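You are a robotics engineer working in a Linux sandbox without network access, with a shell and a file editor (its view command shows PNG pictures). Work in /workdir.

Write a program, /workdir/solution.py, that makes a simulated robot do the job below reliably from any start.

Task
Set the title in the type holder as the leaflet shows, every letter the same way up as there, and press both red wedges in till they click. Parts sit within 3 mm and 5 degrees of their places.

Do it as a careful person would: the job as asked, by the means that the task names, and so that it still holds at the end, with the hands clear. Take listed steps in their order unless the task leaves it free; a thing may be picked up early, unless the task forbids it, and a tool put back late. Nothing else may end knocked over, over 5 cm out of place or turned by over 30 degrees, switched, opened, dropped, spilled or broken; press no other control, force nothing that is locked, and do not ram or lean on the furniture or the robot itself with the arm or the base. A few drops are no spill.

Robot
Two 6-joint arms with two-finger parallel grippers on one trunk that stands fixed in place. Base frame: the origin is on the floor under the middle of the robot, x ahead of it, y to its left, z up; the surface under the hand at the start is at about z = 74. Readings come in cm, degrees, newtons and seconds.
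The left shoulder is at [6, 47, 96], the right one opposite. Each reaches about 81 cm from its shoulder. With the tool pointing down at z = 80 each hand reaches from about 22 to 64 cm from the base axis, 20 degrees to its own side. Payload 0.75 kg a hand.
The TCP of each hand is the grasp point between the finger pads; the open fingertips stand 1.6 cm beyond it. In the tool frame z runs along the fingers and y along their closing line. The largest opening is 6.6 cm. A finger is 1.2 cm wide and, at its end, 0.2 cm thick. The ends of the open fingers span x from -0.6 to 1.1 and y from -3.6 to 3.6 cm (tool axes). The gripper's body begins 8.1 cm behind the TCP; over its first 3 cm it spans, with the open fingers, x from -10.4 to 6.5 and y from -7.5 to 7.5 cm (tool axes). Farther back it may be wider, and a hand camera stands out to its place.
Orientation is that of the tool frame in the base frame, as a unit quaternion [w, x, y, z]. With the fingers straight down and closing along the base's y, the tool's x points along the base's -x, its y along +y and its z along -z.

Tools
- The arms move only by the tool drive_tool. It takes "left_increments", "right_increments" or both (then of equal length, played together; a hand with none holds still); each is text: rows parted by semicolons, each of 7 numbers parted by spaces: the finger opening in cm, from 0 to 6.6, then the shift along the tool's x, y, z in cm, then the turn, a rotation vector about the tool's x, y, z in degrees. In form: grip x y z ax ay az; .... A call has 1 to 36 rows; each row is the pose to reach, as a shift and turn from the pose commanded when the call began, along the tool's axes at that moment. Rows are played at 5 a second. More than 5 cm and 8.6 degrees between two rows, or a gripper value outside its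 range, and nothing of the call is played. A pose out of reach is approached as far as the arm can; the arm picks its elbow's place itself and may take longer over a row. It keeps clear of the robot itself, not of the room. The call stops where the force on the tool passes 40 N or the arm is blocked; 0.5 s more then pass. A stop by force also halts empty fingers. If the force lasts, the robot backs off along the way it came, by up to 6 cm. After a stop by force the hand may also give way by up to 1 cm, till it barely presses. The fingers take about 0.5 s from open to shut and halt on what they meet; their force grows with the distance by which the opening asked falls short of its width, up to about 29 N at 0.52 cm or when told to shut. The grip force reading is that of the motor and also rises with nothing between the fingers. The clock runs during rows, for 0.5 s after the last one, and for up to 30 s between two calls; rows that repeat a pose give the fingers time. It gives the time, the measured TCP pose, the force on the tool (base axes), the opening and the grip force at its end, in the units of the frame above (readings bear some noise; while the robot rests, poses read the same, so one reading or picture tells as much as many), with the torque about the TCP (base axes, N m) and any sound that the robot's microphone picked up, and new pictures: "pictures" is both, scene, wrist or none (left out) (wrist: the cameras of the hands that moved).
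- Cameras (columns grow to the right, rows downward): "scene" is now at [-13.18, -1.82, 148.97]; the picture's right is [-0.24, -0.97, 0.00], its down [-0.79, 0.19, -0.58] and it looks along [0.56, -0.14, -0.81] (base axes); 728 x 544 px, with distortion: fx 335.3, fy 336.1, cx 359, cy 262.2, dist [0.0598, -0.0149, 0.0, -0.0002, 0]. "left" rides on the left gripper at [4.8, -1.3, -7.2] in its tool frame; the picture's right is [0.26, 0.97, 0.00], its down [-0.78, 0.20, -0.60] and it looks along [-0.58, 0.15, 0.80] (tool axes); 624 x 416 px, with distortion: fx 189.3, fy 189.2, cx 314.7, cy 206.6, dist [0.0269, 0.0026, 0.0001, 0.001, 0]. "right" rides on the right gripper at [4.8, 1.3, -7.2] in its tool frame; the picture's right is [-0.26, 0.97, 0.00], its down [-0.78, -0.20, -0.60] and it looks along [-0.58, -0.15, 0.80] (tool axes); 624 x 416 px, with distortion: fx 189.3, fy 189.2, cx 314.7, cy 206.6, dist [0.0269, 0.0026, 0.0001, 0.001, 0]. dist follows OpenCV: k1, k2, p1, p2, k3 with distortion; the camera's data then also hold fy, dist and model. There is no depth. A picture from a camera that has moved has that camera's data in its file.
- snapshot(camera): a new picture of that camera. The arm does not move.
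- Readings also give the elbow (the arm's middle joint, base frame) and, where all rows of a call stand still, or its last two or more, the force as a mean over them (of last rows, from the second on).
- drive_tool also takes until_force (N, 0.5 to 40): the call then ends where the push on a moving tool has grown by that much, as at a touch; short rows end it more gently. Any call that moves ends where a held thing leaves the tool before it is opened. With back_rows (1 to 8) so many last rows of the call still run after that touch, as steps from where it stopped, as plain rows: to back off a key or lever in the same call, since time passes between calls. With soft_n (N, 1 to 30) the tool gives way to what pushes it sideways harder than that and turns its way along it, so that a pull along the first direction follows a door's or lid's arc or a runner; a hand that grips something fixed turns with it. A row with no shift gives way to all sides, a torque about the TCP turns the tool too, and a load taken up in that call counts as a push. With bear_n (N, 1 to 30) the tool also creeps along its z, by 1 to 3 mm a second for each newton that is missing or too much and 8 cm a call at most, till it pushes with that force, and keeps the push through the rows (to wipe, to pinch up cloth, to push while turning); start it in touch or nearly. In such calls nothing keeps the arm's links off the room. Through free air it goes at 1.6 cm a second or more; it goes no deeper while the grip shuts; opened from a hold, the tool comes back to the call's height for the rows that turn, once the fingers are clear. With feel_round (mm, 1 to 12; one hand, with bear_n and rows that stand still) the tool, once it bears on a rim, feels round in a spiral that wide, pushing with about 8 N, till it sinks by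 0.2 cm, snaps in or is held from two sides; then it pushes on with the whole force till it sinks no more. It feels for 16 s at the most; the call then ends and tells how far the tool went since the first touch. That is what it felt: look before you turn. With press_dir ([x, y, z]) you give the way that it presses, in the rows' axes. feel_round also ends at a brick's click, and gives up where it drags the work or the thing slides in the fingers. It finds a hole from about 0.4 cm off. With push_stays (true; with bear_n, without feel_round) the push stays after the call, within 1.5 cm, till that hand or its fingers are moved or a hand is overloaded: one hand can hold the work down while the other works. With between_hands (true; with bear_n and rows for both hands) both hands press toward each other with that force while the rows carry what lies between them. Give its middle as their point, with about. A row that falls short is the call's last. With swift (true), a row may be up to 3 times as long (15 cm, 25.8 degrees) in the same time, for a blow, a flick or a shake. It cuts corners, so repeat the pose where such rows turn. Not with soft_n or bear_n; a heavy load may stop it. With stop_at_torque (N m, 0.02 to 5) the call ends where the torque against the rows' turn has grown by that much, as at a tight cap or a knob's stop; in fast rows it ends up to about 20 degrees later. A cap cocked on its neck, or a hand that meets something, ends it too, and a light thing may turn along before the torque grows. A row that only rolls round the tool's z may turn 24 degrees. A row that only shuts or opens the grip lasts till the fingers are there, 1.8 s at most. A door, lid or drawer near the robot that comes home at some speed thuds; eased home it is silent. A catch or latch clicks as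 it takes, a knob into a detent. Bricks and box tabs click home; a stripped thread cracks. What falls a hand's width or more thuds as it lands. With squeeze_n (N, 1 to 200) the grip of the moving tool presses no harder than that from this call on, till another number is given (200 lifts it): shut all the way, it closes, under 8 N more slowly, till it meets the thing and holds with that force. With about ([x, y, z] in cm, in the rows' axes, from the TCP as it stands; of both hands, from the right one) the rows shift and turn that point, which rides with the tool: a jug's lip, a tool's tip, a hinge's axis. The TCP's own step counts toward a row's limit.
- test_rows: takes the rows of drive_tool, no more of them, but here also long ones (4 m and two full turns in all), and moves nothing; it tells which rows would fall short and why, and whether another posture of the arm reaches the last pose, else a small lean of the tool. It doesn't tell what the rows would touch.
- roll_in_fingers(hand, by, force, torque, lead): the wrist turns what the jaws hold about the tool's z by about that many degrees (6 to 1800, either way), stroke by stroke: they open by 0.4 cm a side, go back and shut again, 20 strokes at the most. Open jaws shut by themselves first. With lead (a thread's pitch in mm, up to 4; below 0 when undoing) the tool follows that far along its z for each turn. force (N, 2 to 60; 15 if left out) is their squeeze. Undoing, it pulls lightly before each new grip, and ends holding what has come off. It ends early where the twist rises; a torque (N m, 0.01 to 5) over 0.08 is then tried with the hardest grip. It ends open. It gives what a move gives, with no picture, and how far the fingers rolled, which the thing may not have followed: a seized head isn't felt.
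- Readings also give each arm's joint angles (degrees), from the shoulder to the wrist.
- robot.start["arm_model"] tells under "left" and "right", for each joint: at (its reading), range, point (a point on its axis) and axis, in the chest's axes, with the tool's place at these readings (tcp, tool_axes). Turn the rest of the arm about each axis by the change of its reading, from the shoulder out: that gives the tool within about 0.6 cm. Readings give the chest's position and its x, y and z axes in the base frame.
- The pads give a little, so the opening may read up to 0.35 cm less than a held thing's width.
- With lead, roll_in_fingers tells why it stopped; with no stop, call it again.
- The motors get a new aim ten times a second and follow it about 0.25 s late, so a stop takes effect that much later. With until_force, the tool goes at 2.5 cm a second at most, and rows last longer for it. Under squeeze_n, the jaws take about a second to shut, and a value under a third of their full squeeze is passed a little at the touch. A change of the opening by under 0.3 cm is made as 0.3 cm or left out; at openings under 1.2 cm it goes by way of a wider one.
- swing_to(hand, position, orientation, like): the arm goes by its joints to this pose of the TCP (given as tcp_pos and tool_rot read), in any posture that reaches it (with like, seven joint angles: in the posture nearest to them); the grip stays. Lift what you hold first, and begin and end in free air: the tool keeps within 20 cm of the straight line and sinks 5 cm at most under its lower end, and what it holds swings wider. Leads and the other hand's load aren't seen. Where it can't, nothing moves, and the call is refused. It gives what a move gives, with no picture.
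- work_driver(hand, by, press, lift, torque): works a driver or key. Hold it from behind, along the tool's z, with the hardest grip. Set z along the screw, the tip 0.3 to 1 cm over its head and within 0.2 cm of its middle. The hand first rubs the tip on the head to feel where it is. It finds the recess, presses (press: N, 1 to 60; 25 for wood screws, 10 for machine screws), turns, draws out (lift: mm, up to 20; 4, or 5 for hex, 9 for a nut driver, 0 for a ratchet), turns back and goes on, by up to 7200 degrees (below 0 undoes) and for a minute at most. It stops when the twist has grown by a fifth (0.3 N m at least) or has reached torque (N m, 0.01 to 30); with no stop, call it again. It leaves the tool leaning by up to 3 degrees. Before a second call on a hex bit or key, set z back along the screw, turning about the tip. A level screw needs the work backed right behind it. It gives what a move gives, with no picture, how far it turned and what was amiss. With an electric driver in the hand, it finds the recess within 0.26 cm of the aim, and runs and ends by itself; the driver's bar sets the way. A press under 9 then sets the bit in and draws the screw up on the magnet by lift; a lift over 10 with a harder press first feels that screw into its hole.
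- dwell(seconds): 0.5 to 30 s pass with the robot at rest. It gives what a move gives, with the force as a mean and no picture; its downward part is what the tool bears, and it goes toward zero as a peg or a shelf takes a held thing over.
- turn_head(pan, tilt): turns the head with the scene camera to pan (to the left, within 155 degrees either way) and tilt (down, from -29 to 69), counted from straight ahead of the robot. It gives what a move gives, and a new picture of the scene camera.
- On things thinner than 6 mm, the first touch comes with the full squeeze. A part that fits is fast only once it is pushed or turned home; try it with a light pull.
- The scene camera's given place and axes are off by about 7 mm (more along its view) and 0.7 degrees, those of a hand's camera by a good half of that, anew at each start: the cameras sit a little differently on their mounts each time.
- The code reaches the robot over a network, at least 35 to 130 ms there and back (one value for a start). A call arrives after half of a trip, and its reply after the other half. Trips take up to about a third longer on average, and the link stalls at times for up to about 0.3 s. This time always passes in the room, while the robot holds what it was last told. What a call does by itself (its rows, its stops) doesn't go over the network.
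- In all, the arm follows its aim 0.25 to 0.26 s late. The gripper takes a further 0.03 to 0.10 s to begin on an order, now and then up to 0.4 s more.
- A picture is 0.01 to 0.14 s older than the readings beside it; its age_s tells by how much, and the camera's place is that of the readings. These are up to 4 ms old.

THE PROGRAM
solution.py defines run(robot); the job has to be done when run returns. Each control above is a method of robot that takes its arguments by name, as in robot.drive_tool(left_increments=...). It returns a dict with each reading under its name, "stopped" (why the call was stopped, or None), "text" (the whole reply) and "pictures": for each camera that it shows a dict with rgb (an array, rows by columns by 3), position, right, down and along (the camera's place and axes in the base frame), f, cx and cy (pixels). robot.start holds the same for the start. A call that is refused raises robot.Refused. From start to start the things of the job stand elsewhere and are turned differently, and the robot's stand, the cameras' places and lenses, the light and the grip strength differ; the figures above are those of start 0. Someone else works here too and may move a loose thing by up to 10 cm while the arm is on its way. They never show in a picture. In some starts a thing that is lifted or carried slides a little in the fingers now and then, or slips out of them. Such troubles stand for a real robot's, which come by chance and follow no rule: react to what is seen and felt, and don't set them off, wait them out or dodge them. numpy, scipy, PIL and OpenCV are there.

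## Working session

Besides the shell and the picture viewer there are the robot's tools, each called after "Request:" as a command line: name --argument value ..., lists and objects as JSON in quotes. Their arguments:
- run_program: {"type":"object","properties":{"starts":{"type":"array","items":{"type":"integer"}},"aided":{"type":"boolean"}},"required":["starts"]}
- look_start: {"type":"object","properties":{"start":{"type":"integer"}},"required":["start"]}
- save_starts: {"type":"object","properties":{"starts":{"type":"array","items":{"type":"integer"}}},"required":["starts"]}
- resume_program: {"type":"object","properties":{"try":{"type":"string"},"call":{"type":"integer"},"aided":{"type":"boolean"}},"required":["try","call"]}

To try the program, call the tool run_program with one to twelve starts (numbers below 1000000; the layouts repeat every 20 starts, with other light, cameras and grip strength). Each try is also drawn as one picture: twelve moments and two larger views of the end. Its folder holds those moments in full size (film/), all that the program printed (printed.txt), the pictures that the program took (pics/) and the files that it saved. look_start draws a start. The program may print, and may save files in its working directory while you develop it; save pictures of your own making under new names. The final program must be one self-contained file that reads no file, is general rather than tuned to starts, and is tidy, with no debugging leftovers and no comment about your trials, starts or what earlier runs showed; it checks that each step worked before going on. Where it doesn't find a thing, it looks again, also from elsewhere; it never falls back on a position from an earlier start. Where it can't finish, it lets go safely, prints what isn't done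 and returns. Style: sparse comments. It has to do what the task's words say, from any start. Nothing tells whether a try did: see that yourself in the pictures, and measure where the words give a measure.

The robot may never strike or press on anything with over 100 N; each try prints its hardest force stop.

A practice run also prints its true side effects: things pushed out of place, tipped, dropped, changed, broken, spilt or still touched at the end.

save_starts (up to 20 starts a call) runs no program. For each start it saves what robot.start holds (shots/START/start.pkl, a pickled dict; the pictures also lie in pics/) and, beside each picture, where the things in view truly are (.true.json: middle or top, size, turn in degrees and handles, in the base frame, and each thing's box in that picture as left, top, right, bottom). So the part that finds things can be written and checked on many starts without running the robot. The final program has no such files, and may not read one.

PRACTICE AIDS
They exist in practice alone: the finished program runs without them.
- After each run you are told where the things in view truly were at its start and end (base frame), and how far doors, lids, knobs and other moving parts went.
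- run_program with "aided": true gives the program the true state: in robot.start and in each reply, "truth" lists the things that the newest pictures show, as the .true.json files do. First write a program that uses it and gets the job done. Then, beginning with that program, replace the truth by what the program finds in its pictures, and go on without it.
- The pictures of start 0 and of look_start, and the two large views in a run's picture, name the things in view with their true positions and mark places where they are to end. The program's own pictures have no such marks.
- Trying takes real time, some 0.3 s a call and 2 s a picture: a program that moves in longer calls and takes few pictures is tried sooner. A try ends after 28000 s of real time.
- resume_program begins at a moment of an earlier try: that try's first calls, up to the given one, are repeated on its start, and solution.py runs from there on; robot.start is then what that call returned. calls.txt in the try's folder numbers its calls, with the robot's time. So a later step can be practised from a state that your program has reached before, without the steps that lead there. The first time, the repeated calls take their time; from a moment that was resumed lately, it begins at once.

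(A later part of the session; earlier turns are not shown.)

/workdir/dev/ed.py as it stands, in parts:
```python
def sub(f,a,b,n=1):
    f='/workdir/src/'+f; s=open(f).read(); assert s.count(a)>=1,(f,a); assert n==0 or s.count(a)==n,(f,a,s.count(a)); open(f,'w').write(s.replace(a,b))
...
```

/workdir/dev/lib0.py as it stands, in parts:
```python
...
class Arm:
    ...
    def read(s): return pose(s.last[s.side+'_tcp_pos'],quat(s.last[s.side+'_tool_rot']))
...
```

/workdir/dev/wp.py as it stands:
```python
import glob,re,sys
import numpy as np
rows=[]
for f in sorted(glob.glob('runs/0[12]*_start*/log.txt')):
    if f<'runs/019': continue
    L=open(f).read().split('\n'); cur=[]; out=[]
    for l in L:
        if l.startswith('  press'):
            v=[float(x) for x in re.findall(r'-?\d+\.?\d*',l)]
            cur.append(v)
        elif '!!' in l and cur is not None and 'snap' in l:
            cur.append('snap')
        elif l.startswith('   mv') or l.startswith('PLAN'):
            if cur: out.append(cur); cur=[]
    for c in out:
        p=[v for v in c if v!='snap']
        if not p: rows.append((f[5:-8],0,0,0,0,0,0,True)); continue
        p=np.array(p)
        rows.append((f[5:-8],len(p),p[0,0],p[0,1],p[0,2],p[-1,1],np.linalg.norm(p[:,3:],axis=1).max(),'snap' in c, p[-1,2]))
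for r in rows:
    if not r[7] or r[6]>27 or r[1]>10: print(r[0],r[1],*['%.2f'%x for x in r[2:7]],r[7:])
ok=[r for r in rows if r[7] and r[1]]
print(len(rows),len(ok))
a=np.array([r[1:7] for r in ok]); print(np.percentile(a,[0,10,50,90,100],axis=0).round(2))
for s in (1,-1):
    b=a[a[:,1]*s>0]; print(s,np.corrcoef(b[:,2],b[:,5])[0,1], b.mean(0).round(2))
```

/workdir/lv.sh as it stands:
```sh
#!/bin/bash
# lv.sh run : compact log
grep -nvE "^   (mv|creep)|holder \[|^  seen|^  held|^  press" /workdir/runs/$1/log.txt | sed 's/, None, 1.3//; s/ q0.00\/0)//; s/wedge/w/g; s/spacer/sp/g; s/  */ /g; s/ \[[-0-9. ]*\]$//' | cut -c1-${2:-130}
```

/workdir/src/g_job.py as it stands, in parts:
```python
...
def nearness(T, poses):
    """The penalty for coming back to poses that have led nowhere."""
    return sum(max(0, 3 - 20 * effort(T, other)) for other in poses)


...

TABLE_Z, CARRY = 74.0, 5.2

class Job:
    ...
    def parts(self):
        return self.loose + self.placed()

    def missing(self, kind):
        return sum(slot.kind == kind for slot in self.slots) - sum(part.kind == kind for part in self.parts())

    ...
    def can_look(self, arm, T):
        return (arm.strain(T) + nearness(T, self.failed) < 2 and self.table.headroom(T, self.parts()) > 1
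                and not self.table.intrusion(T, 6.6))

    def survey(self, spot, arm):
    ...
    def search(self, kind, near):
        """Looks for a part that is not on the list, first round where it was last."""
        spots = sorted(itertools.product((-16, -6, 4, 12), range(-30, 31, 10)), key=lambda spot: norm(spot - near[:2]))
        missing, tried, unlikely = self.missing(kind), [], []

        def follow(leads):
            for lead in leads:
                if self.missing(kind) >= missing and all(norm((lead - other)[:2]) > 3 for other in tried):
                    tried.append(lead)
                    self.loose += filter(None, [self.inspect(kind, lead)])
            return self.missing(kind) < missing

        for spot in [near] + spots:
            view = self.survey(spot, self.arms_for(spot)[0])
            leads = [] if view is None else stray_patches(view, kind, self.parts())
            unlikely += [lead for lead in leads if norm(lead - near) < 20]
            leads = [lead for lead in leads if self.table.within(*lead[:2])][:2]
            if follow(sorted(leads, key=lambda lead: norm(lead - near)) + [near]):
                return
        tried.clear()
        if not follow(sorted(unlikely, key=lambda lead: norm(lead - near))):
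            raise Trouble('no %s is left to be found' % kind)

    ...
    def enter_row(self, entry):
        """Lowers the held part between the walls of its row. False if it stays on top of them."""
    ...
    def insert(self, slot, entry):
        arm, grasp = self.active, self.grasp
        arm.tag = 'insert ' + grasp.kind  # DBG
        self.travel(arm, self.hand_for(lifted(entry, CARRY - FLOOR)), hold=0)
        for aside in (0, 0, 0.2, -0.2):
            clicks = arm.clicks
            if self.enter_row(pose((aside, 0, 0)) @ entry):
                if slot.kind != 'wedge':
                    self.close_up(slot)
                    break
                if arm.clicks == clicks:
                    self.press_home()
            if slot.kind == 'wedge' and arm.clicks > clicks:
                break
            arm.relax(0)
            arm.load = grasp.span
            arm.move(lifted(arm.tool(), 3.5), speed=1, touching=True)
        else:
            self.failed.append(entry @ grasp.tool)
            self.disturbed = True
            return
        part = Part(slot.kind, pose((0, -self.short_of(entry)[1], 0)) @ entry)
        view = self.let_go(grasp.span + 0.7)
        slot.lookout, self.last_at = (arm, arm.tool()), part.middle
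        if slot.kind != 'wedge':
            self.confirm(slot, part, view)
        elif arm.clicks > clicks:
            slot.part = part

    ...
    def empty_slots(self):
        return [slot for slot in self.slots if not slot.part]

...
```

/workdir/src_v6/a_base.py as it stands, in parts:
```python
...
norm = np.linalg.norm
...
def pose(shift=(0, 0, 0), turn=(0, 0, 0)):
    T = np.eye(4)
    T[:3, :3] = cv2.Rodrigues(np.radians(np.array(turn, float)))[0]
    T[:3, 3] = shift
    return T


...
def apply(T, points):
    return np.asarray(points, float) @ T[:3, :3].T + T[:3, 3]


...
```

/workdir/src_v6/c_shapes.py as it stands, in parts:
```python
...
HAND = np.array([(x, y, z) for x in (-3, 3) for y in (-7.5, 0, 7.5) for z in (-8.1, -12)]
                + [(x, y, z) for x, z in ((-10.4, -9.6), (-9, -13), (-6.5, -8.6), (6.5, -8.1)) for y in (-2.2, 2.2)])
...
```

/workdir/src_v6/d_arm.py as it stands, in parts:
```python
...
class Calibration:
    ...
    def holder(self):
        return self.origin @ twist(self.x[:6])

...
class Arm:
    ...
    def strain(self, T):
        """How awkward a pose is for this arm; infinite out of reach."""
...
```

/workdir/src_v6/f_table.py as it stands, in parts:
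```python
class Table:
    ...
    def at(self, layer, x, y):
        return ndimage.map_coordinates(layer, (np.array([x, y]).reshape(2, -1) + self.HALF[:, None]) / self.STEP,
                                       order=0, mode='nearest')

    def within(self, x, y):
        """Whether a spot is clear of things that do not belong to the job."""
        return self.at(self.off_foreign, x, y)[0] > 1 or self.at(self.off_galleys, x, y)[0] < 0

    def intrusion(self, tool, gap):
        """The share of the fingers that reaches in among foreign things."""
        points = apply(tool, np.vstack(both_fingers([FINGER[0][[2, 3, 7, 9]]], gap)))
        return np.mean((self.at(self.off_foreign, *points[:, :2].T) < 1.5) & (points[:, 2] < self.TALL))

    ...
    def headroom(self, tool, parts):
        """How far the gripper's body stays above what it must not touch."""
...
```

```bash
cd /workdir; grep -n "END\b" src/c_shapes.py | head -3; cat >> dev/wp.py <<'EOF'
b=a.copy(); big=b[:,2]>3
b[big,2]-=5.685; b[big,4]-=5.685
for lo,hi in ((-.4,-.17),(-.17,-.12),(-.12,-.07),(-.07,-.02),(-.02,.03),(.03,.2)):
    m=(b[:,2]>=lo)&(b[:,2]<hi); print(lo,hi,m.sum(),b[m,5].mean().round(1),b[m,5].max().round(1),b[m,0].mean().round(1))
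EOF
python3 dev/wp.py | tail -6
```

```text
25:FLOOR, RIM, ROW_X, ROW_HALF, END = 0.92, 2.0, 2.19, 1.31, 6.385
35:        bottom = slab(ROW_HALF, END, FLOOR) + [x, 0, 0]
39:        faces.append(face([(-wide, s * END, RIM - lip), (wide, s * END, RIM - lip),
-0.4 -0.17 8 22.4 37.7 8.4
-0.17 -0.12 23 21.0 35.0 7.7
-0.12 -0.07 26 19.4 30.5 6.7
-0.07 -0.02 36 21.6 32.7 7.6
-0.02 0.03 16 19.6 28.9 6.5
0.03 0.2 12 20.1 34.0 7.2
```

```bash
cd /workdir; ./lv.sh 028_start231 150 | grep -v "enter\|in at" | tail -75
```

```text
2600: INSPECT sp [19.91 -9.22] None
2611: !! 8332.8 [] None ["left hand out of reach, approached as far as the arm can: row 20 (row 20: the arm would meet the robot's body; short by 0.7 
2613: !! 8334.2 [] None ["left hand out of reach, approached as far as the arm can: row 4 (row 4: the arm would meet the robot's body; short by 0.6 cm
2615:TROUBLE stopped
2626: INSPECT sp [-9.76 0.22] None
2635: INSPECT sp [-32.87 -1.4 ] None
2646: !! 8464.9 [] None ["left hand out of reach, approached as far as the arm can: row 3 (row 3: the arm would meet the robot's body; short by 0.4 cm
2650: INSPECT sp [-32.97 9.86] None
2658: INSPECT sp [-32.74 -12.31] None
2671: INSPECT sp [19.82 -9.23] None
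2682: !! 8611.9 [] None ["left hand out of reach, approached as far as the arm can: row 19 (row 19: the arm would meet the robot's body; short by 0.3 
2685: !! 8615.1 [] None ["left hand out of reach, approached as far as the arm can: row 2 (row 2: the arm would meet the robot's body; short by 0.3 cm
2687: !! 8617.2 [] None ["left hand out of reach, approached as far as the arm can: row 7 (row 7: the arm would meet the robot's body; short by 0.4 cm
2689:TROUBLE stopped
2690: !! 8618.0 [] None ["left hand out of reach, approached as far as the arm can: row 1 (row 1: the arm would meet the robot's body; short by 0.5 cm
2702: INSPECT sp [-9.76 0.22] None
2711: INSPECT sp [-33.06 -1.28] None
2717: INSPECT sp [-33.06 -8.03] None
2729: !! 8799.3 [] None ["left hand out of reach, approached as far as the arm can: row 2 (row 2: the arm would meet the robot's body; short by 0.4 cm
2733: INSPECT sp [-33.12 9.14] None
2736: !! 8844.8 [] None ["left hand out of reach, approached as far as the arm can: row 1 (row 1: the arm would meet the robot's body; short by 0.4 cm
2740: INSPECT sp [-33.12 13.14] None
2756: INSPECT sp [19.78 -9.2 ] None
2768: !! 8956.0 [] None ["left hand out of reach, approached as far as the arm can: row 1 (row 1: the arm would meet the robot's body; short by 0.6 cm
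2770: !! 8958.5 [] None ["left hand out of reach, approached as far as the arm can: row 9 (row 9: the arm would meet the robot's body; short by 0.5 cm
2772:TROUBLE stopped
2773: !! 8959.4 [] None ["left hand out of reach, approached as far as the arm can: row 1 (row 1: the arm would meet the robot's body; short by 0.7 cm
2785: INSPECT sp [-9.76 0.22] None
2794: INSPECT sp [-32.91 -1.26] None
2798: !! 9081.8 [] None ["right hand out of reach, approached as far as the arm can: row 9 (row 9: the arm would meet the robot's body; short by 0.7 c
2800: !! 9083.8 [] None ["right hand out of reach, approached as far as the arm can: row 7 (row 7: the arm would meet the robot's body; short by 0.4 c
2802:TROUBLE stopped
2803: !! 9084.6 [] None ["right hand out of reach, approached as far as the arm can: row 1 (row 1: the arm would meet the robot's body; short by 0.6 c
2815: INSPECT sp [-9.76 0.22] None 0.072564796
2833: INSPECT sp [-16.73 7.78] None 0.0012164271
2836: !! 9198.1 [] None ["left hand out of reach, approached as far as the arm can: row 3 (row 3: the arm would meet the robot's body; short by 0.4 cm
2840: INSPECT sp [-32.98 8.78] None
2848: INSPECT sp [-32.83 -13.03] None
2861: INSPECT sp [20.16 -9.14] None
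2864: INSPECT sp [23.16 -9.64] None
2875: !! 9371.8 [] None ["left hand out of reach, approached as far as the arm can: row 20 (row 20: the arm would meet the robot's body; short by 0.4 
2878: !! 9374.8 [] None ["left hand out of reach, approached as far as the arm can: row 2 (row 2: the arm would meet the robot's body; short by 0.3 cm
2882: INSPECT sp [-33.01 20.01] None
2888: !! 9423.5 [] None ["right hand out of reach, approached as far as the arm can: row 9 (row 9: the arm would meet the robot's body; short by 0.5 c
2890: !! 9425.2 [] None ["right hand out of reach, approached as far as the arm can: row 5 (row 5: the arm would meet the robot's body; short by 0.7 c
2892:TROUBLE stopped
2893: !! 9426.1 [] None ["right hand out of reach, approached as far as the arm can: row 1 (row 1: the arm would meet the robot's body; short by 0.5 c
2905: INSPECT sp [-9.76 0.22] None 0.07224507
2921: !! 9506.9 [] None ["left hand out of reach, approached as far as the arm can: row 2 (row 2: the arm would meet the robot's body; short by 0.3 cm
2925: INSPECT sp [-32.95 9.58] None
2948: !! 9589.9 [] None ["left hand out of reach, approached as far as the arm can: row 24 (row 24: the arm would meet the robot's body; short by 0.3 
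2950: !! 9591.1 [] None ["left hand out of reach, approached as far as the arm can: row 3 (row 3: the arm would meet the robot's body; short by 0.6 cm
2952:TROUBLE stopped
2953: !! 9592.5 [] None ["left hand out of reach, approached as far as the arm can: row 4 (row 4: the arm would meet the robot's body; short by 1.7 cm
2965: INSPECT sp [-9.76 0.22] None
2974: INSPECT sp [-32.95 1.5 ] None
2980: INSPECT sp [-32.95 -13. ] None
2991: !! 9768.4 [] None ["left hand out of reach, approached as far as the arm can: row 22 (row 22: the arm would meet the robot's body; short by 0.6 
2993: !! 9769.5 [] None ["left hand out of reach, approached as far as the arm can: row 3 (row 3: the arm would meet the robot's body; short by 0.7 cm
2995:TROUBLE stopped
2996: !! 9770.4 [] None ["left hand out of reach, approached as far as the arm can: row 1 (row 1: the arm would meet the robot's body; short by 1.0 cm
3008: INSPECT sp [-9.76 0.22] None
3017: INSPECT sp [-33.02 -0.7 ] None
3030: INSPECT sp [-33.1 9.8] None
3053: !! 9977.9 [] None ["left hand out of reach, approached as far as the arm can: row 14 (row 14: the arm would meet the robot's body; short by 0.5 
3055: !! 9979.3 [] None ["left hand out of reach, approached as far as the arm can: row 4 (row 4: the arm would meet the robot's body; short by 0.4 cm
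3057:TROUBLE stopped
3058:Traceback (most recent call last):
3059: File "solution.py", line 1928, in run
3060: job.work()
3061: ~~~~~~~~^^
3062: File "solution.py", line 1903, in work
3063: raise Trouble('too many tries have failed')
3064:<run_path>.Trouble: too many tries have failed
3065:
```

```bash
cd /workdir; grep -l "robot's body" runs/*/log.txt; grep -A1 "robot's body" runs/028_start231/log.txt | grep "^   mv" | cut -c1-80 | sort -u -k4,6 | head -30; grep -n "^HAND\|^TIP\|^FINGER" -A3 src/c_shapes.py | head -40; grep -n "def stray_patches" -A32 src/e_find.py
```

```text
runs/012_start2/log.txt
runs/022_start83/log.txt
runs/027_start215/log.txt
runs/028_start231/log.txt
   mv l t3066 [-28.14   6.63   5.98] err [-9.76 -5.01  5.32] 99.1 F [-2.6, 3.1, 
   mv l t7647 [-28.25  -0.81   5.97] err [-8.6  -2.68  5.4 ] 84.3 F [-3.9, 10.9,
   mv l t3189 [-28.36   1.12   5.98] err [0.13 0.18 0.21] 8.1 F [-1.8, 6.6, 0.8]
   mv l t4048 [-28.51   7.53   6.85] err [-4.93  1.4   4.35] 104.9 F [-3.0, 3.3,
   mv l t4280 [-28.57  -3.51   6.85] err [-4.75  0.9   4.41] 102.4 F [-4.3, 5.1,
   mv l t8333 [-31.1   25.33  10.85] err [ 0.46 -0.79  0.14] 5.1 F [1.7, -3.6, 0
   mv l t9768 [-31.2   17.28  10.84] err [ 1.02 -0.7  -0.09] 5.2 F [5.5, -6.4, -
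   mv l t6945 [-33.12  27.4   10.85] err [ 1.43 -1.98  0.14] 19.1 F [2.4, -2.3, 
   mv l t9372 [-33.19  27.84  10.84] err [ 1.01 -1.47  0.2 ] 12.5 F [2.1, -2.9, 
   mv l t8612 [-33.21  26.88  10.84] err [ 1.35 -1.74  0.18] 16.1 F [3.2, -2.2, 
   mv l t4206 [-34.37  12.36   8.26] err [ 4.11 -4.1   1.37] 93.7 F [2.3, -4.9, 
   mv r t5905 [-34.39 -11.89   9.27] err [ 0.8  -4.34  1.12] 44.2 F [-2.4, -8.9,
   mv r t5424 [-34.82  -2.86   9.27] err [ 0.7  -0.89  1.57] 12.1 F [-1.1, -7.1,
   mv r t5723 [-34.84 -10.75   9.27] err [ 0.97 -1.8   1.62] 20.4 F [0.0, -4.7, 
   mv l t8956 [-34.97  17.76   8.26] err [2.   9.07 2.72] 108.0 F [1.5, -2.2, -0
   mv l t7317 [-35.26  17.08   8.26] err [4.12 8.11 2.82] 106.6 F [0.0, 0.6, 0.0
   mv l t7545 [-35.4   12.73   8.26] err [4.45 7.72 2.72] 92.4 F [2.5, -2.0, 0.8
   mv l t2161 [-35.41  -0.01   8.27] err [1.43 1.02 2.45] 19.8 F [-2.1, 8.6, 3.7
   mv l t3398 [-35.64   7.58   8.27] err [4.62 7.58 2.74] 92.4 F [1.3, -0.6, 2.7
   mv r t6717 [-36.05  -9.41   8.75] err [ 3.41 -4.86  1.83] 61.7 F [-0.3, -12.9
   mv r t3977 [-36.14  -6.47   8.75] err [ 4.31 -3.77  2.03] 45.6 F [0.9, -14.0,
   mv r t5097 [-36.17 -12.37   8.75] err [ 2.56 -5.34  1.86] 53.2 F [0.3, -14.5,
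   mv l t2086 [-36.51   4.35   7.7 ] err [2.27 2.04 3.12] 27.7 F [-0.2, 7.0, 4.6
   mv l t4158 [-36.64  -1.54  13.09] err [ 6.62  8.64 -2.23] 92.4 F [6.7, -5.9, 
   mv l t6480 [-36.68  17.29   7.69] err [5.68 7.83 3.3 ] 107.0 F [2.7, -2.5, -0
   mv l t1895 [-36.72  -0.01   7.7 ] err [2.17 1.74 3.18] 27.5 F [-0.6, 8.5, 5.2
   mv l t2885 [-36.91   9.77   7.7 ] err [5.77 6.99 3.35] 90.8 F [1.8, -2.2, 2.3
   mv l t6318 [-36.96   7.66  13.09] err [ 5.8   8.26 -2.1 ] 92.5 F [1.8, -0.2, 
   mv r t4955 [-36.98  -4.95   7.9 ] err [ 2.06 -1.41  3.14] 20.0 F [0.1, -10.7,
   mv l t5224 [-37.12  15.55   6.85] err [6.32 5.33 4.12] 74.7 F [1.7, -2.6, 1.5
62:TIP = np.array([0.32, 0, 1.6])
63:FINGER = [np.array([(-0.17, 0.01, 1.6), (0.81, 0.01, 1.6), (-0.17, 0.19, 1.6), (0.81, 0.19, 1.6),
64-                    (-2.69, 0.72, -5.4), (-2.59, 0.72, -5.8), (-2.29, 0.72, -6.0), (-2.69, 1.5, -5.4),
65-                    (2.02, 1.86, -4.3), (2.02, 2.75, -4.3)]),
66-          np.array([(1.67 + 1.07 * np.cos(a), y, 1.07 * np.sin(a) - 5.01)
--
68:FINGER_ROOT = np.array([(x, y, z) for x, inner in ((-1.8, 0.7), (2.2, 1.3)) for y in (inner, 3.2) for z in (-5.6, -8)])
69-
70-# Outermost points of the gripper's body and of the housing on its back.
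71:HAND = np.array([(x, y, z) for x in (-3, 3) for y in (-7.5, 0, 7.5) for z in (-8.1, -12)]
72-                + [(x, y, z) for x, z in ((-10.4, -9.6), (-9, -13), (-6.5, -8.6), (6.5, -8.1)) for y in (-2.2, 2.2)])
73-
74-
149:def stray_patches(view, kind, known):
150-    """Points where something of the kind's colour lies that is not a known part, the likeliest first."""
151-    holder = [np.vstack([slab(4.76, 9, 0), slab(4.49, 7.5, RIM)])] * (kind == 'spacer')
152-    marked = view.without([part.corners for part in known] + holder, 3)
153-    marked.img = np.float32(coloured(view, kind) * marked.free)
154-    plane = pose((*view.camera[:2, 3], 1.8))
155-    share = blur(marked.rectify(plane, (18, 18), 0.25)[0], 3)[..., 0]
156-    peaks = np.argwhere((share > 0.3) & (share == ndimage.maximum_filter(share, 11)))
157-    return [apply(plane, (*peak * 0.25 - 18, 0)) for peak in sorted(peaks, key=lambda p: -share[p[0], p[1]])]
158-
159-
160-def depth_in(points, parts, margin=0):
161-    """How deep points lie in the holder, the table or the parts, which are grown by the margin."""
162-    depths = [holder_height(*points[:, :2].T) - points[:, 2]]
163-    for part in parts:
164-        local = apply(inv(part.pose), points)
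165-        depths.append(np.minimum(local - BOX[part.kind].min(0), BOX[part.kind].max(0) - local).min(1) + margin)
166-    return np.max(depths, 0)
167-
168-
169-def odd_spots(views, kind, spot, known):
170-    """Places near a spot where the views agree on a colour that the scenery does not explain."""
171-    grid = np.mgrid[-4:4.1:0.25, -4:4.1:0.25, 0.6:4.4:0.25] + np.r_[spot[:2], 0][:, None, None, None]
172-    points, votes, count = grid.reshape(3, -1).T, 0, 1
173-    for view in views:
174-        change = blur((view.img - view.backdrop) / (view.backdrop.mean(2, keepdims=True) + 20), 1)
175-        changed = (change.mean(2) > 0.1) | (view.behind == 0) if kind == 'spacer' else norm(change, axis=2) > 0.2
176-        u, v = view.project(apply(inv(view.camera), points)).T
177-        odd, free = (ndimage.map_coordinates(blur(np.float32(a), 8)[..., 0], [v, u], order=0)
178-                     for a in (coloured(view, kind) * changed * view.free, view.free))
179-        votes, count = votes + odd, count + free
180-    votes = (votes / count * (depth_in(points, known) < -0.4)).reshape(grid.shape[1:])
181-    peaks = np.flatnonzero((votes > max(0.08, 0.6 * votes.max())) & (votes == ndimage.maximum_filter(votes, 7)))
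```

```bash
cd /workdir; grep -n "class Chain" -A95 src/a_base.py
```

```text
94:class Chain:
95-    """Nominal kinematics of one arm, over its six real joints."""
96-    JOINTS = [0, 1, 3, 4, 5, 6]
97-
98-    def __init__(self, start, side):
99-        model = start['arm_model'][side]
100-        chest = np.array(start['chest position'], float)
101-        self.zero, self.limits, points, axes = (
102-            np.array(model[key], float)[self.JOINTS] for key in ('at', 'range', 'point', 'axis'))
103-        self.limits[2, 0] = 19  # the elbow is never stretched
104-        self.points = points + chest
105-        self.axes = axes / norm(axes, axis=1, keepdims=True)
106-        self.tool = frame(model['tcp'] + chest, model['tool_axes'])
107-        self.bones = norm(np.diff(self.points[[1, 2, 4]], axis=0), axis=1)
108-        self.wrist_in_tool = apply(inv(self.tool), self.points[4])
109-        self.hand_length = norm(self.wrist_in_tool)
110-        self.bias = self.zero[:3] - self.arm_angles(self.tool)
111-        self.forearm = frame((0, 0, 0), [*self.axes[3:5], np.cross(*self.axes[3:5])])[:3, :3]
112-
113-    def forward(self, q):
114-        """Tool pose and the Jacobian in base axes."""
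115-        T, axes, points = np.eye(4), [], []
116-        for axis, point, angle in zip(self.axes, self.points, q - self.zero):
117-            axes.append(T[:3, :3] @ axis)
118-            points.append(T[:3, :3] @ point + T[:3, 3])
119-            step = pose(turn=axis * angle)
120-            step[:3, 3] = point - step[:3, :3] @ point
121-            T = T @ step
122-        T = T @ self.tool
123-        return T, np.vstack([np.radians(np.cross(axes, T[:3, 3] - np.array(points))).T, np.transpose(axes)])
124-
125-    def within_limits(self, q):
126-        return self.forward(np.clip(q, self.limits[:, 0] + 0.3, self.limits[:, 1] - 0.3))[0]
127-
128-    def leeway(self, q):
129-        return min(*(q - self.limits[:, 0]), *(self.limits[:, 1] - q))
130-
131-    def wrist(self, T):
132-        return apply(T, self.wrist_in_tool) - self.points[1]
133-
134-    def arm_angles(self, T):
135-        x, y, z = out = self.wrist(T)
136-        (a, b), reach = self.bones, norm(out)
137-        cosines = (reach ** 2 + np.array([1, -1]) * (a * a - b * b)) / (2 * reach * self.bones)
138-        upper, lower = np.arccos(np.clip(cosines, -1, 1))
139-        return np.degrees([np.arctan2(y, x) * self.axes[0, 2], np.arctan2(np.hypot(x, y), z) - upper, upper + lower])
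140-
141-    def inverse(self, T, near=None):
142-        """Joint angles for a pose, with the wrist bent down or else as near as can be to the given ones."""
143-        q = self.arm_angles(T) + self.bias
144-        turns = q - self.zero[:3]
145-        arm = pose(turn=self.axes[0] * turns[0]) @ pose(turn=self.axes[1] * turns[1:].sum())
146-        R = (arm.T @ T @ inv(self.tool) @ pose(turn=self.axes[4] * self.zero[4]))[:3, :3]
147-        R = self.forearm.T @ R @ self.forearm
148-        bend = np.arccos(np.clip(R[0, 0], -1, 1))
149-        wrist = np.degrees([np.arctan2(R[1, 0], -R[2, 0]), bend, np.arctan2(R[0, 1], R[0, 2])])
150-        q = np.r_[q, wrist + self.zero[3:] * [1, 0, 1]]
151-        if near is None:
152-            return (q + 180) % 360 - 180
153-        flipped = q * [1, 1, 1, 1, -1, 1] + [0, 0, 0, 180, 0, 180]
154-        return near + min(((option - near + 180) % 360 - 180 for option in (q, flipped)), key=norm)
155-
156-    def levers(self, q):
157-        """Torque of a weight at the tool about each joint, on a 30 cm scale."""
158-        return -np.degrees(self.forward(q)[1][2]) / 30
159-
160-
```

```bash
cd /workdir; cp -r src src_v7; cat dev/ed.py; python3 - <<'EOF'
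exec(open('/workdir/dev/ed.py').read())
sub('g_job.py', """        return (arm.strain(T) + nearness(T, self.failed) < 2 and self.table.headroom(T, self.parts()) > 1
                and not self.table.intrusion(T, 6.6))
""", """        return (arm.strain(T) + nearness(T, self.failed) < 2 and self.table.headroom(T, self.parts()) > 1
                and not self.table.intrusion(T, 6.6) and apply(self.calibration.holder() @ T, HAND)[:, 0].min() > TRUNK)
""")
sub('g_job.py', "TABLE_Z, CARRY = 74.0, 5.2", "TABLE_Z, TRUNK, CARRY = 74.0, 18, 5.2")
sub('g_job.py', """        missing, tried, unlikely = self.missing(kind), [], []
""", """        missing, tried, unlikely = self.missing(kind), [], []
        likely = [near] + [self.empty_slots()[0].pose[:3, 3]] * self.disturbed
""")
sub('g_job.py', "key=lambda lead: norm(lead - near)) + [near]):", "key=lambda lead: norm(lead - near)) + likely):")
sub('f_table.py', """        return self.at(self.off_foreign, x, y)[0] > 1 or self.at(self.off_galleys, x, y)[0] < 0
""", """        return (self.at(self.off_foreign, x, y)[0] > 1 and x > -28) or self.at(self.off_galleys, x, y)[0] < 0
""")
sub('g_job.py', """        for aside in (0, 0, 0.2, -0.2):
            clicks = arm.clicks
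            if self.enter_row(pose((aside, 0, 0)) @ entry):""", """        for aside in ((0, 0, 0), (0, 0.12, 0), (0.2, 0, 0), (-0.2, 0, 0)):
            clicks = arm.clicks
            if self.enter_row(pose(aside) @ entry):""")
EOF
grep -n "disturbed" src/g_job.py; grep -n "def on_holder" -A4 src/*.py; cat dev/drop.py; grep -h "^holder" runs/02[56]*/log.txt | awk '{print $4,$5,$6,$7,$8,$9}' | tr -d '[]' | sort -n | sed -n '1p;$p'
```

```text
def sub(f,a,b,n=1):
    f='/workdir/src/'+f; s=open(f).read(); assert s.count(a)>=1,(f,a); assert n==0 or s.count(a)==n,(f,a,s.count(a)); open(f,'w').write(s.replace(a,b))
def between(f,a,b,new):
    f='/workdir/src/'+f; s=open(f).read(); assert s.count(a)==1,(f,a,s.count(a)); i=s.index(a); j=s.index(b,i) if b else len(s); open(f,'w').write(s[:i]+new+s[j:])
200:        self.last_at, self.disturbed = np.zeros(3), False
363:        likely = [near] + [self.empty_slots()[0].pose[:3, 3]] * self.disturbed
635:            self.disturbed = True
662:        self.disturbed = False
685:        self.disturbed |= part.on_holder()
707:        elif self.disturbed and not any(part.on_holder() for part in self.loose):
725:                self.disturbed |= fallen.on_holder()
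src/c_shapes.py:162:    def on_holder(self):
src/c_shapes.py-163-        return abs(self.middle[0]) < 5.2 and abs(self.middle[1]) < 9.5
src/c_shapes.py-164-
src/c_shapes.py-165-
src/c_shapes.py-166-def resting(kind, stance, x, y, z, yaw):


# test harness: lets go of the part at random moments
_rng=np.random.default_rng(); _P=dict(lift=LIFT,carry=CARRY_P,tilt=TILT); _count={}
_pick,_travel=Job.pick,Job.travel
def _release(job):
    arm=job.active; _count[job.grasp.kind]=_count.get(job.grasp.kind,0)+1
    arm.fingers(job.grasp.span+1.2,rows=2); arm.fingers(0,rows=3)
def _chance(job,what):
    k=job.grasp.kind
    return _count.get(k,0)<MAXN and _rng.random()<_P[what]*WEIGHT.get(k,1)
def _tilt(job):
    if _rng.random()<_P['tilt']:
        a=job.active; T=a.tool(); p=job.held().pose@job.grasp.pivot
        G=lifted(p@pose(turn=(0,-_rng.uniform(15,60),0))@inv(p)@T,.7)
        if a.strain(G)<9: a.move(G)
def pick(job,part,grasp,f):
    ok=_pick(job,part,grasp,f)
    if ok and _chance(job,'lift'): say('FORCED lift'); _tilt(job); _release(job)
    return ok
def travel(job,arm,goal,**o):
    if job.grasp and _chance(job,'carry'):
        s=_rng.choice([_rng.uniform(.5,1),_rng.uniform(.8,1),_rng.uniform(.8,1),1]); say('FORCED carry %.2f'%s)
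        path=arm.sweep(arm.q,goal); arm.follow(path[:max(1,int(round(s*len(path))))]); _tilt(job); _release(job)
    return _travel(job,arm,goal,**o)
Job.pick,Job.travel=pick,travel
_chance0=_chance
def _chance(job,what):
    if what=='carry' and LIFT==0 and job.active.tag[:6]!='insert': return False
    return _chance0(job,what)
49.54 -4.24 73.95 -0.4  
52.55 -4.3 73.95 0.5  
```

```bash
cd /workdir; python3 - <<'EOF'
exec(open('/workdir/dev/ed.py').read())
sub('g_job.py', """        likely = [near] + [self.empty_slots()[0].pose[:3, 3]] * self.disturbed
""", """        likely = [near, self.empty_slots()[0].pose[:3, 3]] if self.disturbed else [near]
""")
EOF
./drops.sh 0.05 0.2 0.3 2 wedge=1.8,spacer=1.8; tail -3 solution.py; awk 'length>120 && !/# DBG$/' src/*.py | wc -l
```

```text
def _chance(job,what):
    if what=='carry' and LIFT==0 and job.active.tag[:6]!='insert': return False
    return _chance0(job,what)
0
```

Request:
run_program --starts '[231,242,245,247,250,253,256,258]' --aided true

```text
start 231: the program ran to its end; ended at 1584 s after 616 calls; force stops 0; side effects: none; picture: runs/029_start231/film.png
truly, at the start (base frame, cm): brass letter middle [45.4, -26.2, 76.0], turned -95.0 degrees; brass letter middle [43.0, 19.7, 76.0], turned -72.0 degrees; brass letter middle [56.6, -21.1, 76.0], turned -7.0 degrees; brass letter middle [49.7, 15.2, 76.0], turned -81.0 degrees; brass letter middle [39.3, 12.5, 76.0], turned -76.0 degrees; brass letter middle [51.2, -20.7, 76.0], turned -92.0 degrees; type spacer middle [44.5, 13.9, 75.7], turned -162.0 degrees; brass letter middle [45.9, -20.2, 76.0], turned -93.0 degrees; brass letter middle [48.2, 21.0, 76.0], turned -76.0 degrees; brass letter middle [56.1, -27.1,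 76.0], turned -90.0 degrees; brass letter middle [50.7, -26.6, 76.0], turned -3.0 degrees; type spacer middle [37.8, 18.3, 75.7], turned -76.0 degrees; locking wedge middle [53.3, 22.3, 76.4], turned -80.0 degrees; locking wedge middle [61.3, -27.6, 76.4], turned -95.0 degrees; type galley middle [46.3, 17.4, 74.4], turned -76.0 degrees; type galley middle [53.6, -23.9, 74.4], turned -95.0 degrees
truly, at the end (base frame, cm): 
The title is set and both wedges have clicked.

start 242: the program ran to its end; ended at 1968 s after 737 calls; force stops 0; side effects: none; picture: runs/029_start242/film.png
truly, at the start (base frame, cm): brass letter middle [40.2, -20.7, 76.0], turned -120.0 degrees; brass letter middle [53.9, 22.8, 76.0], turned -118.0 degrees; brass letter middle [52.5, -20.9, 76.0], turned -32.0 degrees; brass letter middle [55.3, 14.9, 76.0], turned -127.0 degrees; brass letter middle [46.2, 20.5, 76.0], turned -122.0 degrees; brass letter middle [47.9, -18.2, 76.0], turned -117.0 degrees; type spacer middle [50.7, 17.7, 75.7], turned 152.0 degrees; brass letter middle [43.3, -15.5, 76.0], turned -118.0 degrees; brass letter middle [58.5, 20.0, 76.0], turned -122.0 degrees; brass letter middle [49.5, -26.1, 76.0], turned -115.0 degrees; brass letter middle [44.8, -23.4, 76.0], turned -28.0 degrees; type spacer middle [49.4, 25.6, 75.7], turned -122.0 degrees; locking wedge middle [63.0, 17.2, 76.4], turned -126.0 degrees; locking wedge middle [54.0, -28.8, 76.4], turned -120.0 degrees; type galley middle [48.7, -22.2, 74.4], turned -120.0 degrees; type galley middle [54.6, 18.9, 74.4], turned -122.0 degrees
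truly, at the end (base frame, cm): brass letter middle [52.7, -9.5, 76.1], turned -90.0 degrees; brass letter middle [52.7, -7.6, 76.1], turned -90.0 degrees; brass letter middle [52.7, -5.5, 76.1], turned -90.0 degrees; brass letter middle [52.7, -3.5, 76.1], turned -90.0 degrees; brass letter middle [52.7, -1.8, 76.1], turned -90.0 degrees; brass letter middle [52.7, -0.1, 76.1], turned -90.0 degrees; type spacer middle [48.3, 0.1, 75.8], turned -90.0 degrees; brass letter middle [48.3, -7.9, 76.1], turned -90.0 degrees; brass letter middle [48.3, -5.9, 76.1], turned -90.0 degrees; brass letter middle [48.3, -3.9, 76.1], turned -90.0 degrees; brass letter middle [48.3, -1.6, 76.1], turned 90.0 degrees; type spacer middle [48.3, -9.7, 75.8], turned 90.0 degrees; locking wedge middle [48.3, 1.7, 76.6], turned -91.0 degrees; locking wedge middle [52.7, 1.7, 76.6], turned -90.0 degrees; guide block middle [53.0, -40.2, 78.3], turned 0.0 degrees; type galley middle [48.7, -22.1, 74.4], turned -120.0 degrees
The title is set and both wedges have clicked.

start 245: the program ran to its end; ended at 802 s after 371 calls; force stops 0; side effects: none; picture: runs/029_start245/film.png
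truly, at the start (base frame, cm): brass letter middle [37.4, -21.5, 76.0], turned -112.0 degrees; brass letter middle [43.1, 17.7, 76.0], turned -81.0 degrees; brass letter middle [49.6, -20.0, 76.0], turned -24.0 degrees; brass letter middle [49.0, 12.2, 76.0], turned -90.0 degrees; brass letter middle [38.3, 11.3, 76.0], turned -85.0 degrees; brass letter middle [44.6, -18.0, 76.0], turned -109.0 degrees; type spacer middle [43.6, 11.8, 75.7], turned -171.0 degrees; brass letter middle [39.7, -15.9, 76.0], turned -110.0 degrees; brass letter middle [48.5, 18.2, 76.0], turned -85.0 degrees; brass letter middle [47.3, -25.6, 76.0], turned -107.0 degrees; brass letter middle [42.3, -23.5, 76.0], turned -20.0 degrees; type spacer middle [37.8, 17.3, 75.7], turned -85.0 degrees; locking wedge middle [53.7, 18.7, 76.4], turned -89.0 degrees; locking wedge middle [52.2, -27.6, 76.4], turned -112.0 degrees; type galley middle [45.9, -21.8, 74.4], turned -112.0 degrees; guide block middle [53.0, -40.2, 78.3], turned 0.0 degrees
truly, at the end (base frame, cm): brass letter middle [52.7, -9.5, 76.1], turned -90.0 degrees; brass letter middle [48.3, -1.6, 76.1], turned -90.0 degrees; brass letter middle [52.7, -5.5, 76.1], turned -90.0 degrees; brass letter middle [52.7, -3.5, 76.1], turned -90.0 degrees; brass letter middle [52.7, -1.7, 76.1], turned -90.0 degrees; brass letter middle [52.7, 0.0, 76.1], turned -90.0 degrees; type spacer middle [48.3, -9.7, 75.8], turned 90.0 degrees; brass letter middle [48.3, -7.9, 76.1], turned -90.0 degrees; brass letter middle [48.3, -5.9, 76.1], turned -90.0 degrees; brass letter middle [48.3, -3.9, 76.1], turned -90.0 degrees; brass letter middle [52.7, -7.6, 76.1], turned -90.0 degrees; type spacer middle [48.3, 0.1, 75.8], turned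 -90.0 degrees; locking wedge middle [52.7, 1.7, 76.6], turned -90.0 degrees; locking wedge middle [48.3, 1.7, 76.6], turned -91.0 degrees; type galley middle [46.0, 15.0, 74.4], turned -85.0 degrees; type galley middle [45.9, -21.8, 74.4], turned -112.0 degrees
The title is set and both wedges have clicked.

start 247: the program ran to its end; ended at 1212 s after 506 calls; force stops 0; side effects: none; picture: runs/029_start247/film.png
truly, at the start (base frame, cm): brass letter middle [36.2, -25.3, 76.0], turned -81.0 degrees; brass letter middle [43.5, 19.4, 76.0], turned -85.0 degrees; brass letter middle [45.8, -17.6, 76.0], turned 7.0 degrees; brass letter middle [49.0, 13.5, 76.0], turned -94.0 degrees; brass letter middle [38.3, 13.3, 76.0], turned -89.0 degrees; brass letter middle [40.5, -18.5, 76.0], turned -78.0 degrees; type spacer middle [43.6, 13.4, 75.7], turned -175.0 degrees; brass letter middle [35.2, -19.3, 76.0], turned -79.0 degrees; brass letter middle [48.9, 19.5, 76.0], turned -89.0 degrees; brass letter middle [46.8, -23.6, 76.0], turned -76.0 degrees; brass letter middle [41.4, -24.4, 76.0], turned 11.0 degrees; type spacer middle [38.2, 19.3, 75.7], turned -89.0 degrees; locking wedge middle [54.2, 19.7, 76.4], turned -93.0 degrees; locking wedge middle [52.0, -22.7, 76.4], turned -81.0 degrees; type galley middle [46.2, 16.5, 74.4], turned -89.0 degrees; type galley middle [43.6, -21.0, 74.4], turned -81.0 degrees
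truly, at the end (base frame, cm): brass letter middle [52.7, -9.5, 76.1], turned -90.0 degrees; brass letter middle [48.3, -1.6, 76.1], turned -90.0 degrees; brass letter middle [52.7, -5.5, 76.1], turned -90.0 degrees; brass letter middle [52.7, -3.5, 76.1], turned -90.0 degrees; brass letter middle [52.7, -1.8, 76.1], turned -90.0 degrees; brass letter middle [52.7, -0.1, 76.1], turned -92.0 degrees; type spacer middle [48.3, 0.2, 75.8], turned -90.0 degrees; brass letter middle [48.3, -7.9, 76.1], turned -90.0 degrees; brass letter middle [48.3, -5.9, 76.1], turned -90.0 degrees; brass letter middle [48.3, -3.9, 76.1], turned -90.0 degrees; brass letter middle [52.7, -7.6, 76.1], turned -90.0 degrees; type spacer middle [48.3, -9.7, 75.8], turned -90.0 degrees; locking wedge middle [48.3, 1.7, 76.6], turned -90.0 degrees; locking wedge middle [52.7, 1.7, 76.6], turned -91.0 degrees; type galley middle [46.2, 16.5, 74.4], turned -89.0 degrees; type galley middle [43.6, -21.0, 74.4], turned -81.0 degrees
The title is set and both wedges have clicked.

start 250: the program ran to its end; ended at 378 s after 129 calls; force stops 0; side effects: none; picture: runs/029_start250/film.png
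truly, at the start (base frame, cm): brass letter middle [41.6, -27.6, 76.0], turned -94.0 degrees; brass letter middle [43.6, 19.7, 76.0], turned -77.0 degrees; brass letter middle [52.7, -22.4, 76.0], turned -6.0 degrees; brass letter middle [49.8, 14.6, 76.0], turned -86.0 degrees; brass letter middle [39.2, 13.0, 76.0], turned -81.0 degrees; brass letter middle [47.3, -22.0, 76.0], turned -91.0 degrees; type spacer middle [44.5, 13.8, 75.7], turned -167.0 degrees; brass letter middle [42.1, -21.7, 76.0], turned -92.0 degrees; brass letter middle [48.9, 20.5, 76.0], turned -81.0 degrees; brass letter middle [52.3, -28.4, 76.0], turned -89.0 degrees; brass letter middle [46.9, -28.0, 76.0], turned -2.0 degrees; type spacer middle [38.3, 18.9, 75.7], turned -81.0 degrees; locking wedge middle [54.2, 21.3, 76.4], turned -85.0 degrees; locking wedge middle [57.6, -28.8, 76.4], turned -94.0 degrees; type galley middle [49.8, -25.2, 74.4], turned -94.0 degrees; type galley middle [46.7, 17.1, 74.4], turned -81.0 degrees
truly, at the end (base frame, cm): brass letter middle [52.7, -9.5, 76.1], turned -90.0 degrees; brass letter middle [43.6, 19.7, 76.0], turned -77.0 degrees; brass letter middle [52.7, -22.4, 76.0], turned -6.0 degrees; brass letter middle [49.8, 14.6, 76.0], turned -86.0 degrees; brass letter middle [39.2, 13.0, 76.0], turned -81.0 degrees; brass letter middle [47.3, -22.0, 76.0], turned -91.0 degrees; type spacer middle [44.5, 13.8, 75.7], turned -167.0 degrees; brass letter middle [42.1, -21.7, 76.0], turned -92.0 degrees; brass letter middle [48.9, 20.5, 76.0], turned -81.0 degrees; brass letter middle [52.3, -28.4, 76.0], turned -89.0 degrees; brass letter middle [52.7, -7.1, 76.1], turned -90.0 degrees; type spacer middle [38.3, 18.9, 75.7], turned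 -81.0 degrees; locking wedge middle [54.2, 21.3, 76.4], turned -85.0 degrees; locking wedge middle [57.6, -28.8, 76.4], turned -94.0 degrees; type galley middle [46.7, 17.1, 74.4], turned -81.0 degrees; type galley middle [49.8, -25.2, 74.4], turned -94.0 degrees
Stopped: no O is left to be found. Not set: O, C, K, E, T, wedge, spacer, M, E, M, O, spacer, wedge.

start 253: the program ran to its end; ended at 1303 s after 562 calls; force stops 0; side effects: none; picture: runs/029_start253/film.png
truly, at the start (base frame, cm): brass letter middle [33.3, -21.4, 76.0], turned -100.0 degrees; brass letter middle [44.1, 17.0, 76.0], turned -88.0 degrees; brass letter middle [44.9, -17.3, 76.0], turned -12.0 degrees; brass letter middle [49.2, 10.8, 76.0], turned -97.0 degrees; brass letter middle [38.5, 11.2, 76.0], turned -92.0 degrees; brass letter middle [39.6, -16.4, 76.0], turned -97.0 degrees; type spacer middle [43.8, 11.0, 75.7], turned -178.0 degrees; brass letter middle [34.3, -15.5, 76.0], turned -98.0 degrees; brass letter middle [49.5, 16.7, 76.0], turned -92.0 degrees; brass letter middle [43.9, -23.2, 76.0], turned -95.0 degrees; brass letter middle [38.6, -22.3, 76.0], turned -8.0 degrees; type spacer middle [38.8, 17.2, 75.7], turned -92.0 degrees; locking wedge middle [54.8, 16.5, 76.4], turned -96.0 degrees; locking wedge middle [49.1, -24.1, 76.4], turned -100.0 degrees; type galley middle [46.7, 13.9, 74.4], turned -92.0 degrees; type galley middle [41.7, -19.8, 74.4], turned -100.0 degrees
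truly, at the end (base frame, cm): brass letter middle [52.7, -9.5, 76.1], turned -90.0 degrees; brass letter middle [48.3, -1.6, 76.1], turned -90.0 degrees; brass letter middle [52.7, -5.5, 76.1], turned -90.0 degrees; brass letter middle [52.7, -3.5, 76.1], turned -90.0 degrees; brass letter middle [48.3, -5.9, 76.1], turned -90.0 degrees; brass letter middle [52.7, -0.1, 76.1], turned -90.0 degrees; type spacer middle [48.3, 0.2, 75.8], turned 89.0 degrees; brass letter middle [48.3, -7.9, 76.1], turned -90.0 degrees; brass letter middle [52.7, -1.8, 76.1], turned -90.0 degrees; brass letter middle [48.3, -3.9, 76.1], turned -90.0 degrees; brass letter middle [52.7, -7.6, 76.1], turned -90.0 degrees; type spacer middle [48.3, -9.7, 75.8], turned -90.0 degrees; locking wedge middle [48.3, 1.7, 76.6], turned -90.0 degrees; locking wedge middle [52.7, 1.7, 76.6], turned -91.0 degrees; type galley middle [41.7, -19.8, 74.4], turned -100.0 degrees; type galley middle [46.7, 13.9, 74.4], turned -92.0 degrees
The title is set and both wedges have clicked.

start 256: the program ran to its end; ended at 1470 s after 559 calls; force stops 0; side effects: none; picture: runs/029_start256/film.png
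truly, at the start (base frame, cm): brass letter middle [41.2, -31.2, 76.0], turned -74.0 degrees; brass letter middle [34.8, 15.5, 76.0], turned -57.0 degrees; brass letter middle [49.8, -22.5, 76.0], turned 14.0 degrees; brass letter middle [42.4, 12.8, 76.0], turned -66.0 degrees; brass letter middle [33.0, 7.7, 76.0], turned -61.0 degrees; brass letter middle [44.6, -24.0, 76.0], turned -71.0 degrees; type spacer middle [37.7, 10.3, 75.7], turned -147.0 degrees; brass letter middle [39.5, -25.5, 76.0], turned -72.0 degrees; brass letter middle [39.5, 18.1, 76.0], turned -61.0 degrees; brass letter middle [51.5, -28.2, 76.0], turned -69.0 degrees; brass letter middle [46.3, -29.7, 76.0], turned 18.0 degrees; type spacer middle [30.1, 13.0, 75.7], turned -61.0 degrees; locking wedge middle [44.2, 20.6, 76.4], turned -65.0 degrees; locking wedge middle [56.6, -26.7, 76.4], turned -74.0 degrees; type galley middle [38.6, 14.2, 74.4], turned -61.0 degrees; type galley middle [48.1, -26.1, 74.4], turned -74.0 degrees
truly, at the end (base frame, cm): brass letter middle [52.7, -9.5, 76.1], turned -90.0 degrees; brass letter middle [48.3, -1.6, 76.1], turned -90.0 degrees; brass letter middle [52.7, -5.5, 76.1], turned -90.0 degrees; brass letter middle [52.7, -3.5, 76.1], turned -90.0 degrees; brass letter middle [52.7, -1.8, 76.1], turned -90.0 degrees; brass letter middle [52.7, -0.1, 76.1], turned -91.0 degrees; type spacer middle [48.3, -9.7, 75.8], turned -90.0 degrees; brass letter middle [48.3, -7.9, 76.1], turned -90.0 degrees; brass letter middle [48.3, -5.9, 76.1], turned -90.0 degrees; brass letter middle [48.3, -3.9, 76.1], turned -90.0 degrees; brass letter middle [52.7, -7.6, 76.1], turned -90.0 degrees; type spacer middle [48.3, 0.3, 75.8], turned 90.0 degrees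; locking wedge middle [52.7, 1.7, 76.6], turned 90.0 degrees; locking wedge middle [48.3, 1.7, 76.6], turned -91.0 degrees; type galley middle [38.6, 14.2, 74.4], turned -61.0 degrees; type galley middle [48.1, -26.1, 74.4], turned -74.0 degrees
The title is set and both wedges have clicked.

start 258: the program ran to its end; ended at 1153 s after 469 calls; force stops 0; side effects: none; picture: runs/029_start258/film.png
truly, at the start (base frame, cm): brass letter middle [41.0, -29.2, 76.0], turned -85.0 degrees; brass letter middle [46.8, 20.0, 76.0], turned -82.0 degrees; brass letter middle [51.1, -22.3, 76.0], turned 3.0 degrees; brass letter middle [52.6, 14.4, 76.0], turned -91.0 degrees; brass letter middle [41.9, 13.7, 76.0], turned -86.0 degrees; brass letter middle [45.7, -22.7, 76.0], turned -82.0 degrees; type spacer middle [47.2, 14.0, 75.7], turned -172.0 degrees; brass letter middle [40.5, -23.2, 76.0], turned -83.0 degrees; brass letter middle [52.2, 20.4, 76.0], turned -86.0 degrees; brass letter middle [51.6, -28.3, 76.0], turned -80.0 degrees; brass letter middle [46.3, -28.7, 76.0], turned 7.0 degrees; type spacer middle [41.5, 19.7, 75.7], turned -86.0 degrees; locking wedge middle [57.5, 20.7, 76.4], turned -90.0 degrees; locking wedge middle [56.9, -27.8, 76.4], turned -85.0 degrees; type galley middle [49.7, 17.2, 74.4], turned -86.0 degrees; type galley middle [48.7, -25.5, 74.4], turned -85.0 degrees
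truly, at the end (base frame, cm): brass letter middle [52.7, -9.5, 76.1], turned -90.0 degrees; brass letter middle [48.3, -1.6, 76.1], turned -90.0 degrees; brass letter middle [52.7, -5.5, 76.1], turned -90.0 degrees; brass letter middle [52.7, -3.5, 76.1], turned -90.0 degrees; brass letter middle [52.7, -1.8, 76.1], turned -90.0 degrees; brass letter middle [52.7, -0.1, 76.1], turned -90.0 degrees; type spacer middle [48.0, 0.9, 76.1], turned -177.0 degrees; brass letter middle [48.3, -7.9, 76.1], turned -90.0 degrees; brass letter middle [48.3, -5.9, 76.1], turned -90.0 degrees; brass letter middle [48.3, -3.9, 76.1], turned -90.0 degrees; brass letter middle [52.7, -7.6, 76.1], turned -90.0 degrees; type spacer middle [48.3, -9.7, 75.8], turned -90.0 degrees; locking wedge middle [52.7, 1.7, 76.6], turned -90.0 degrees; locking wedge middle [56.9, -27.8, 76.4], turned -85.0 degrees; type galley middle [48.7, -25.5, 74.4], turned -85.0 degrees; type galley middle [49.7, 17.2, 74.4], turned -86.0 degrees
Stopped: no spacer is left to be found. Not set: spacer, wedge.
```

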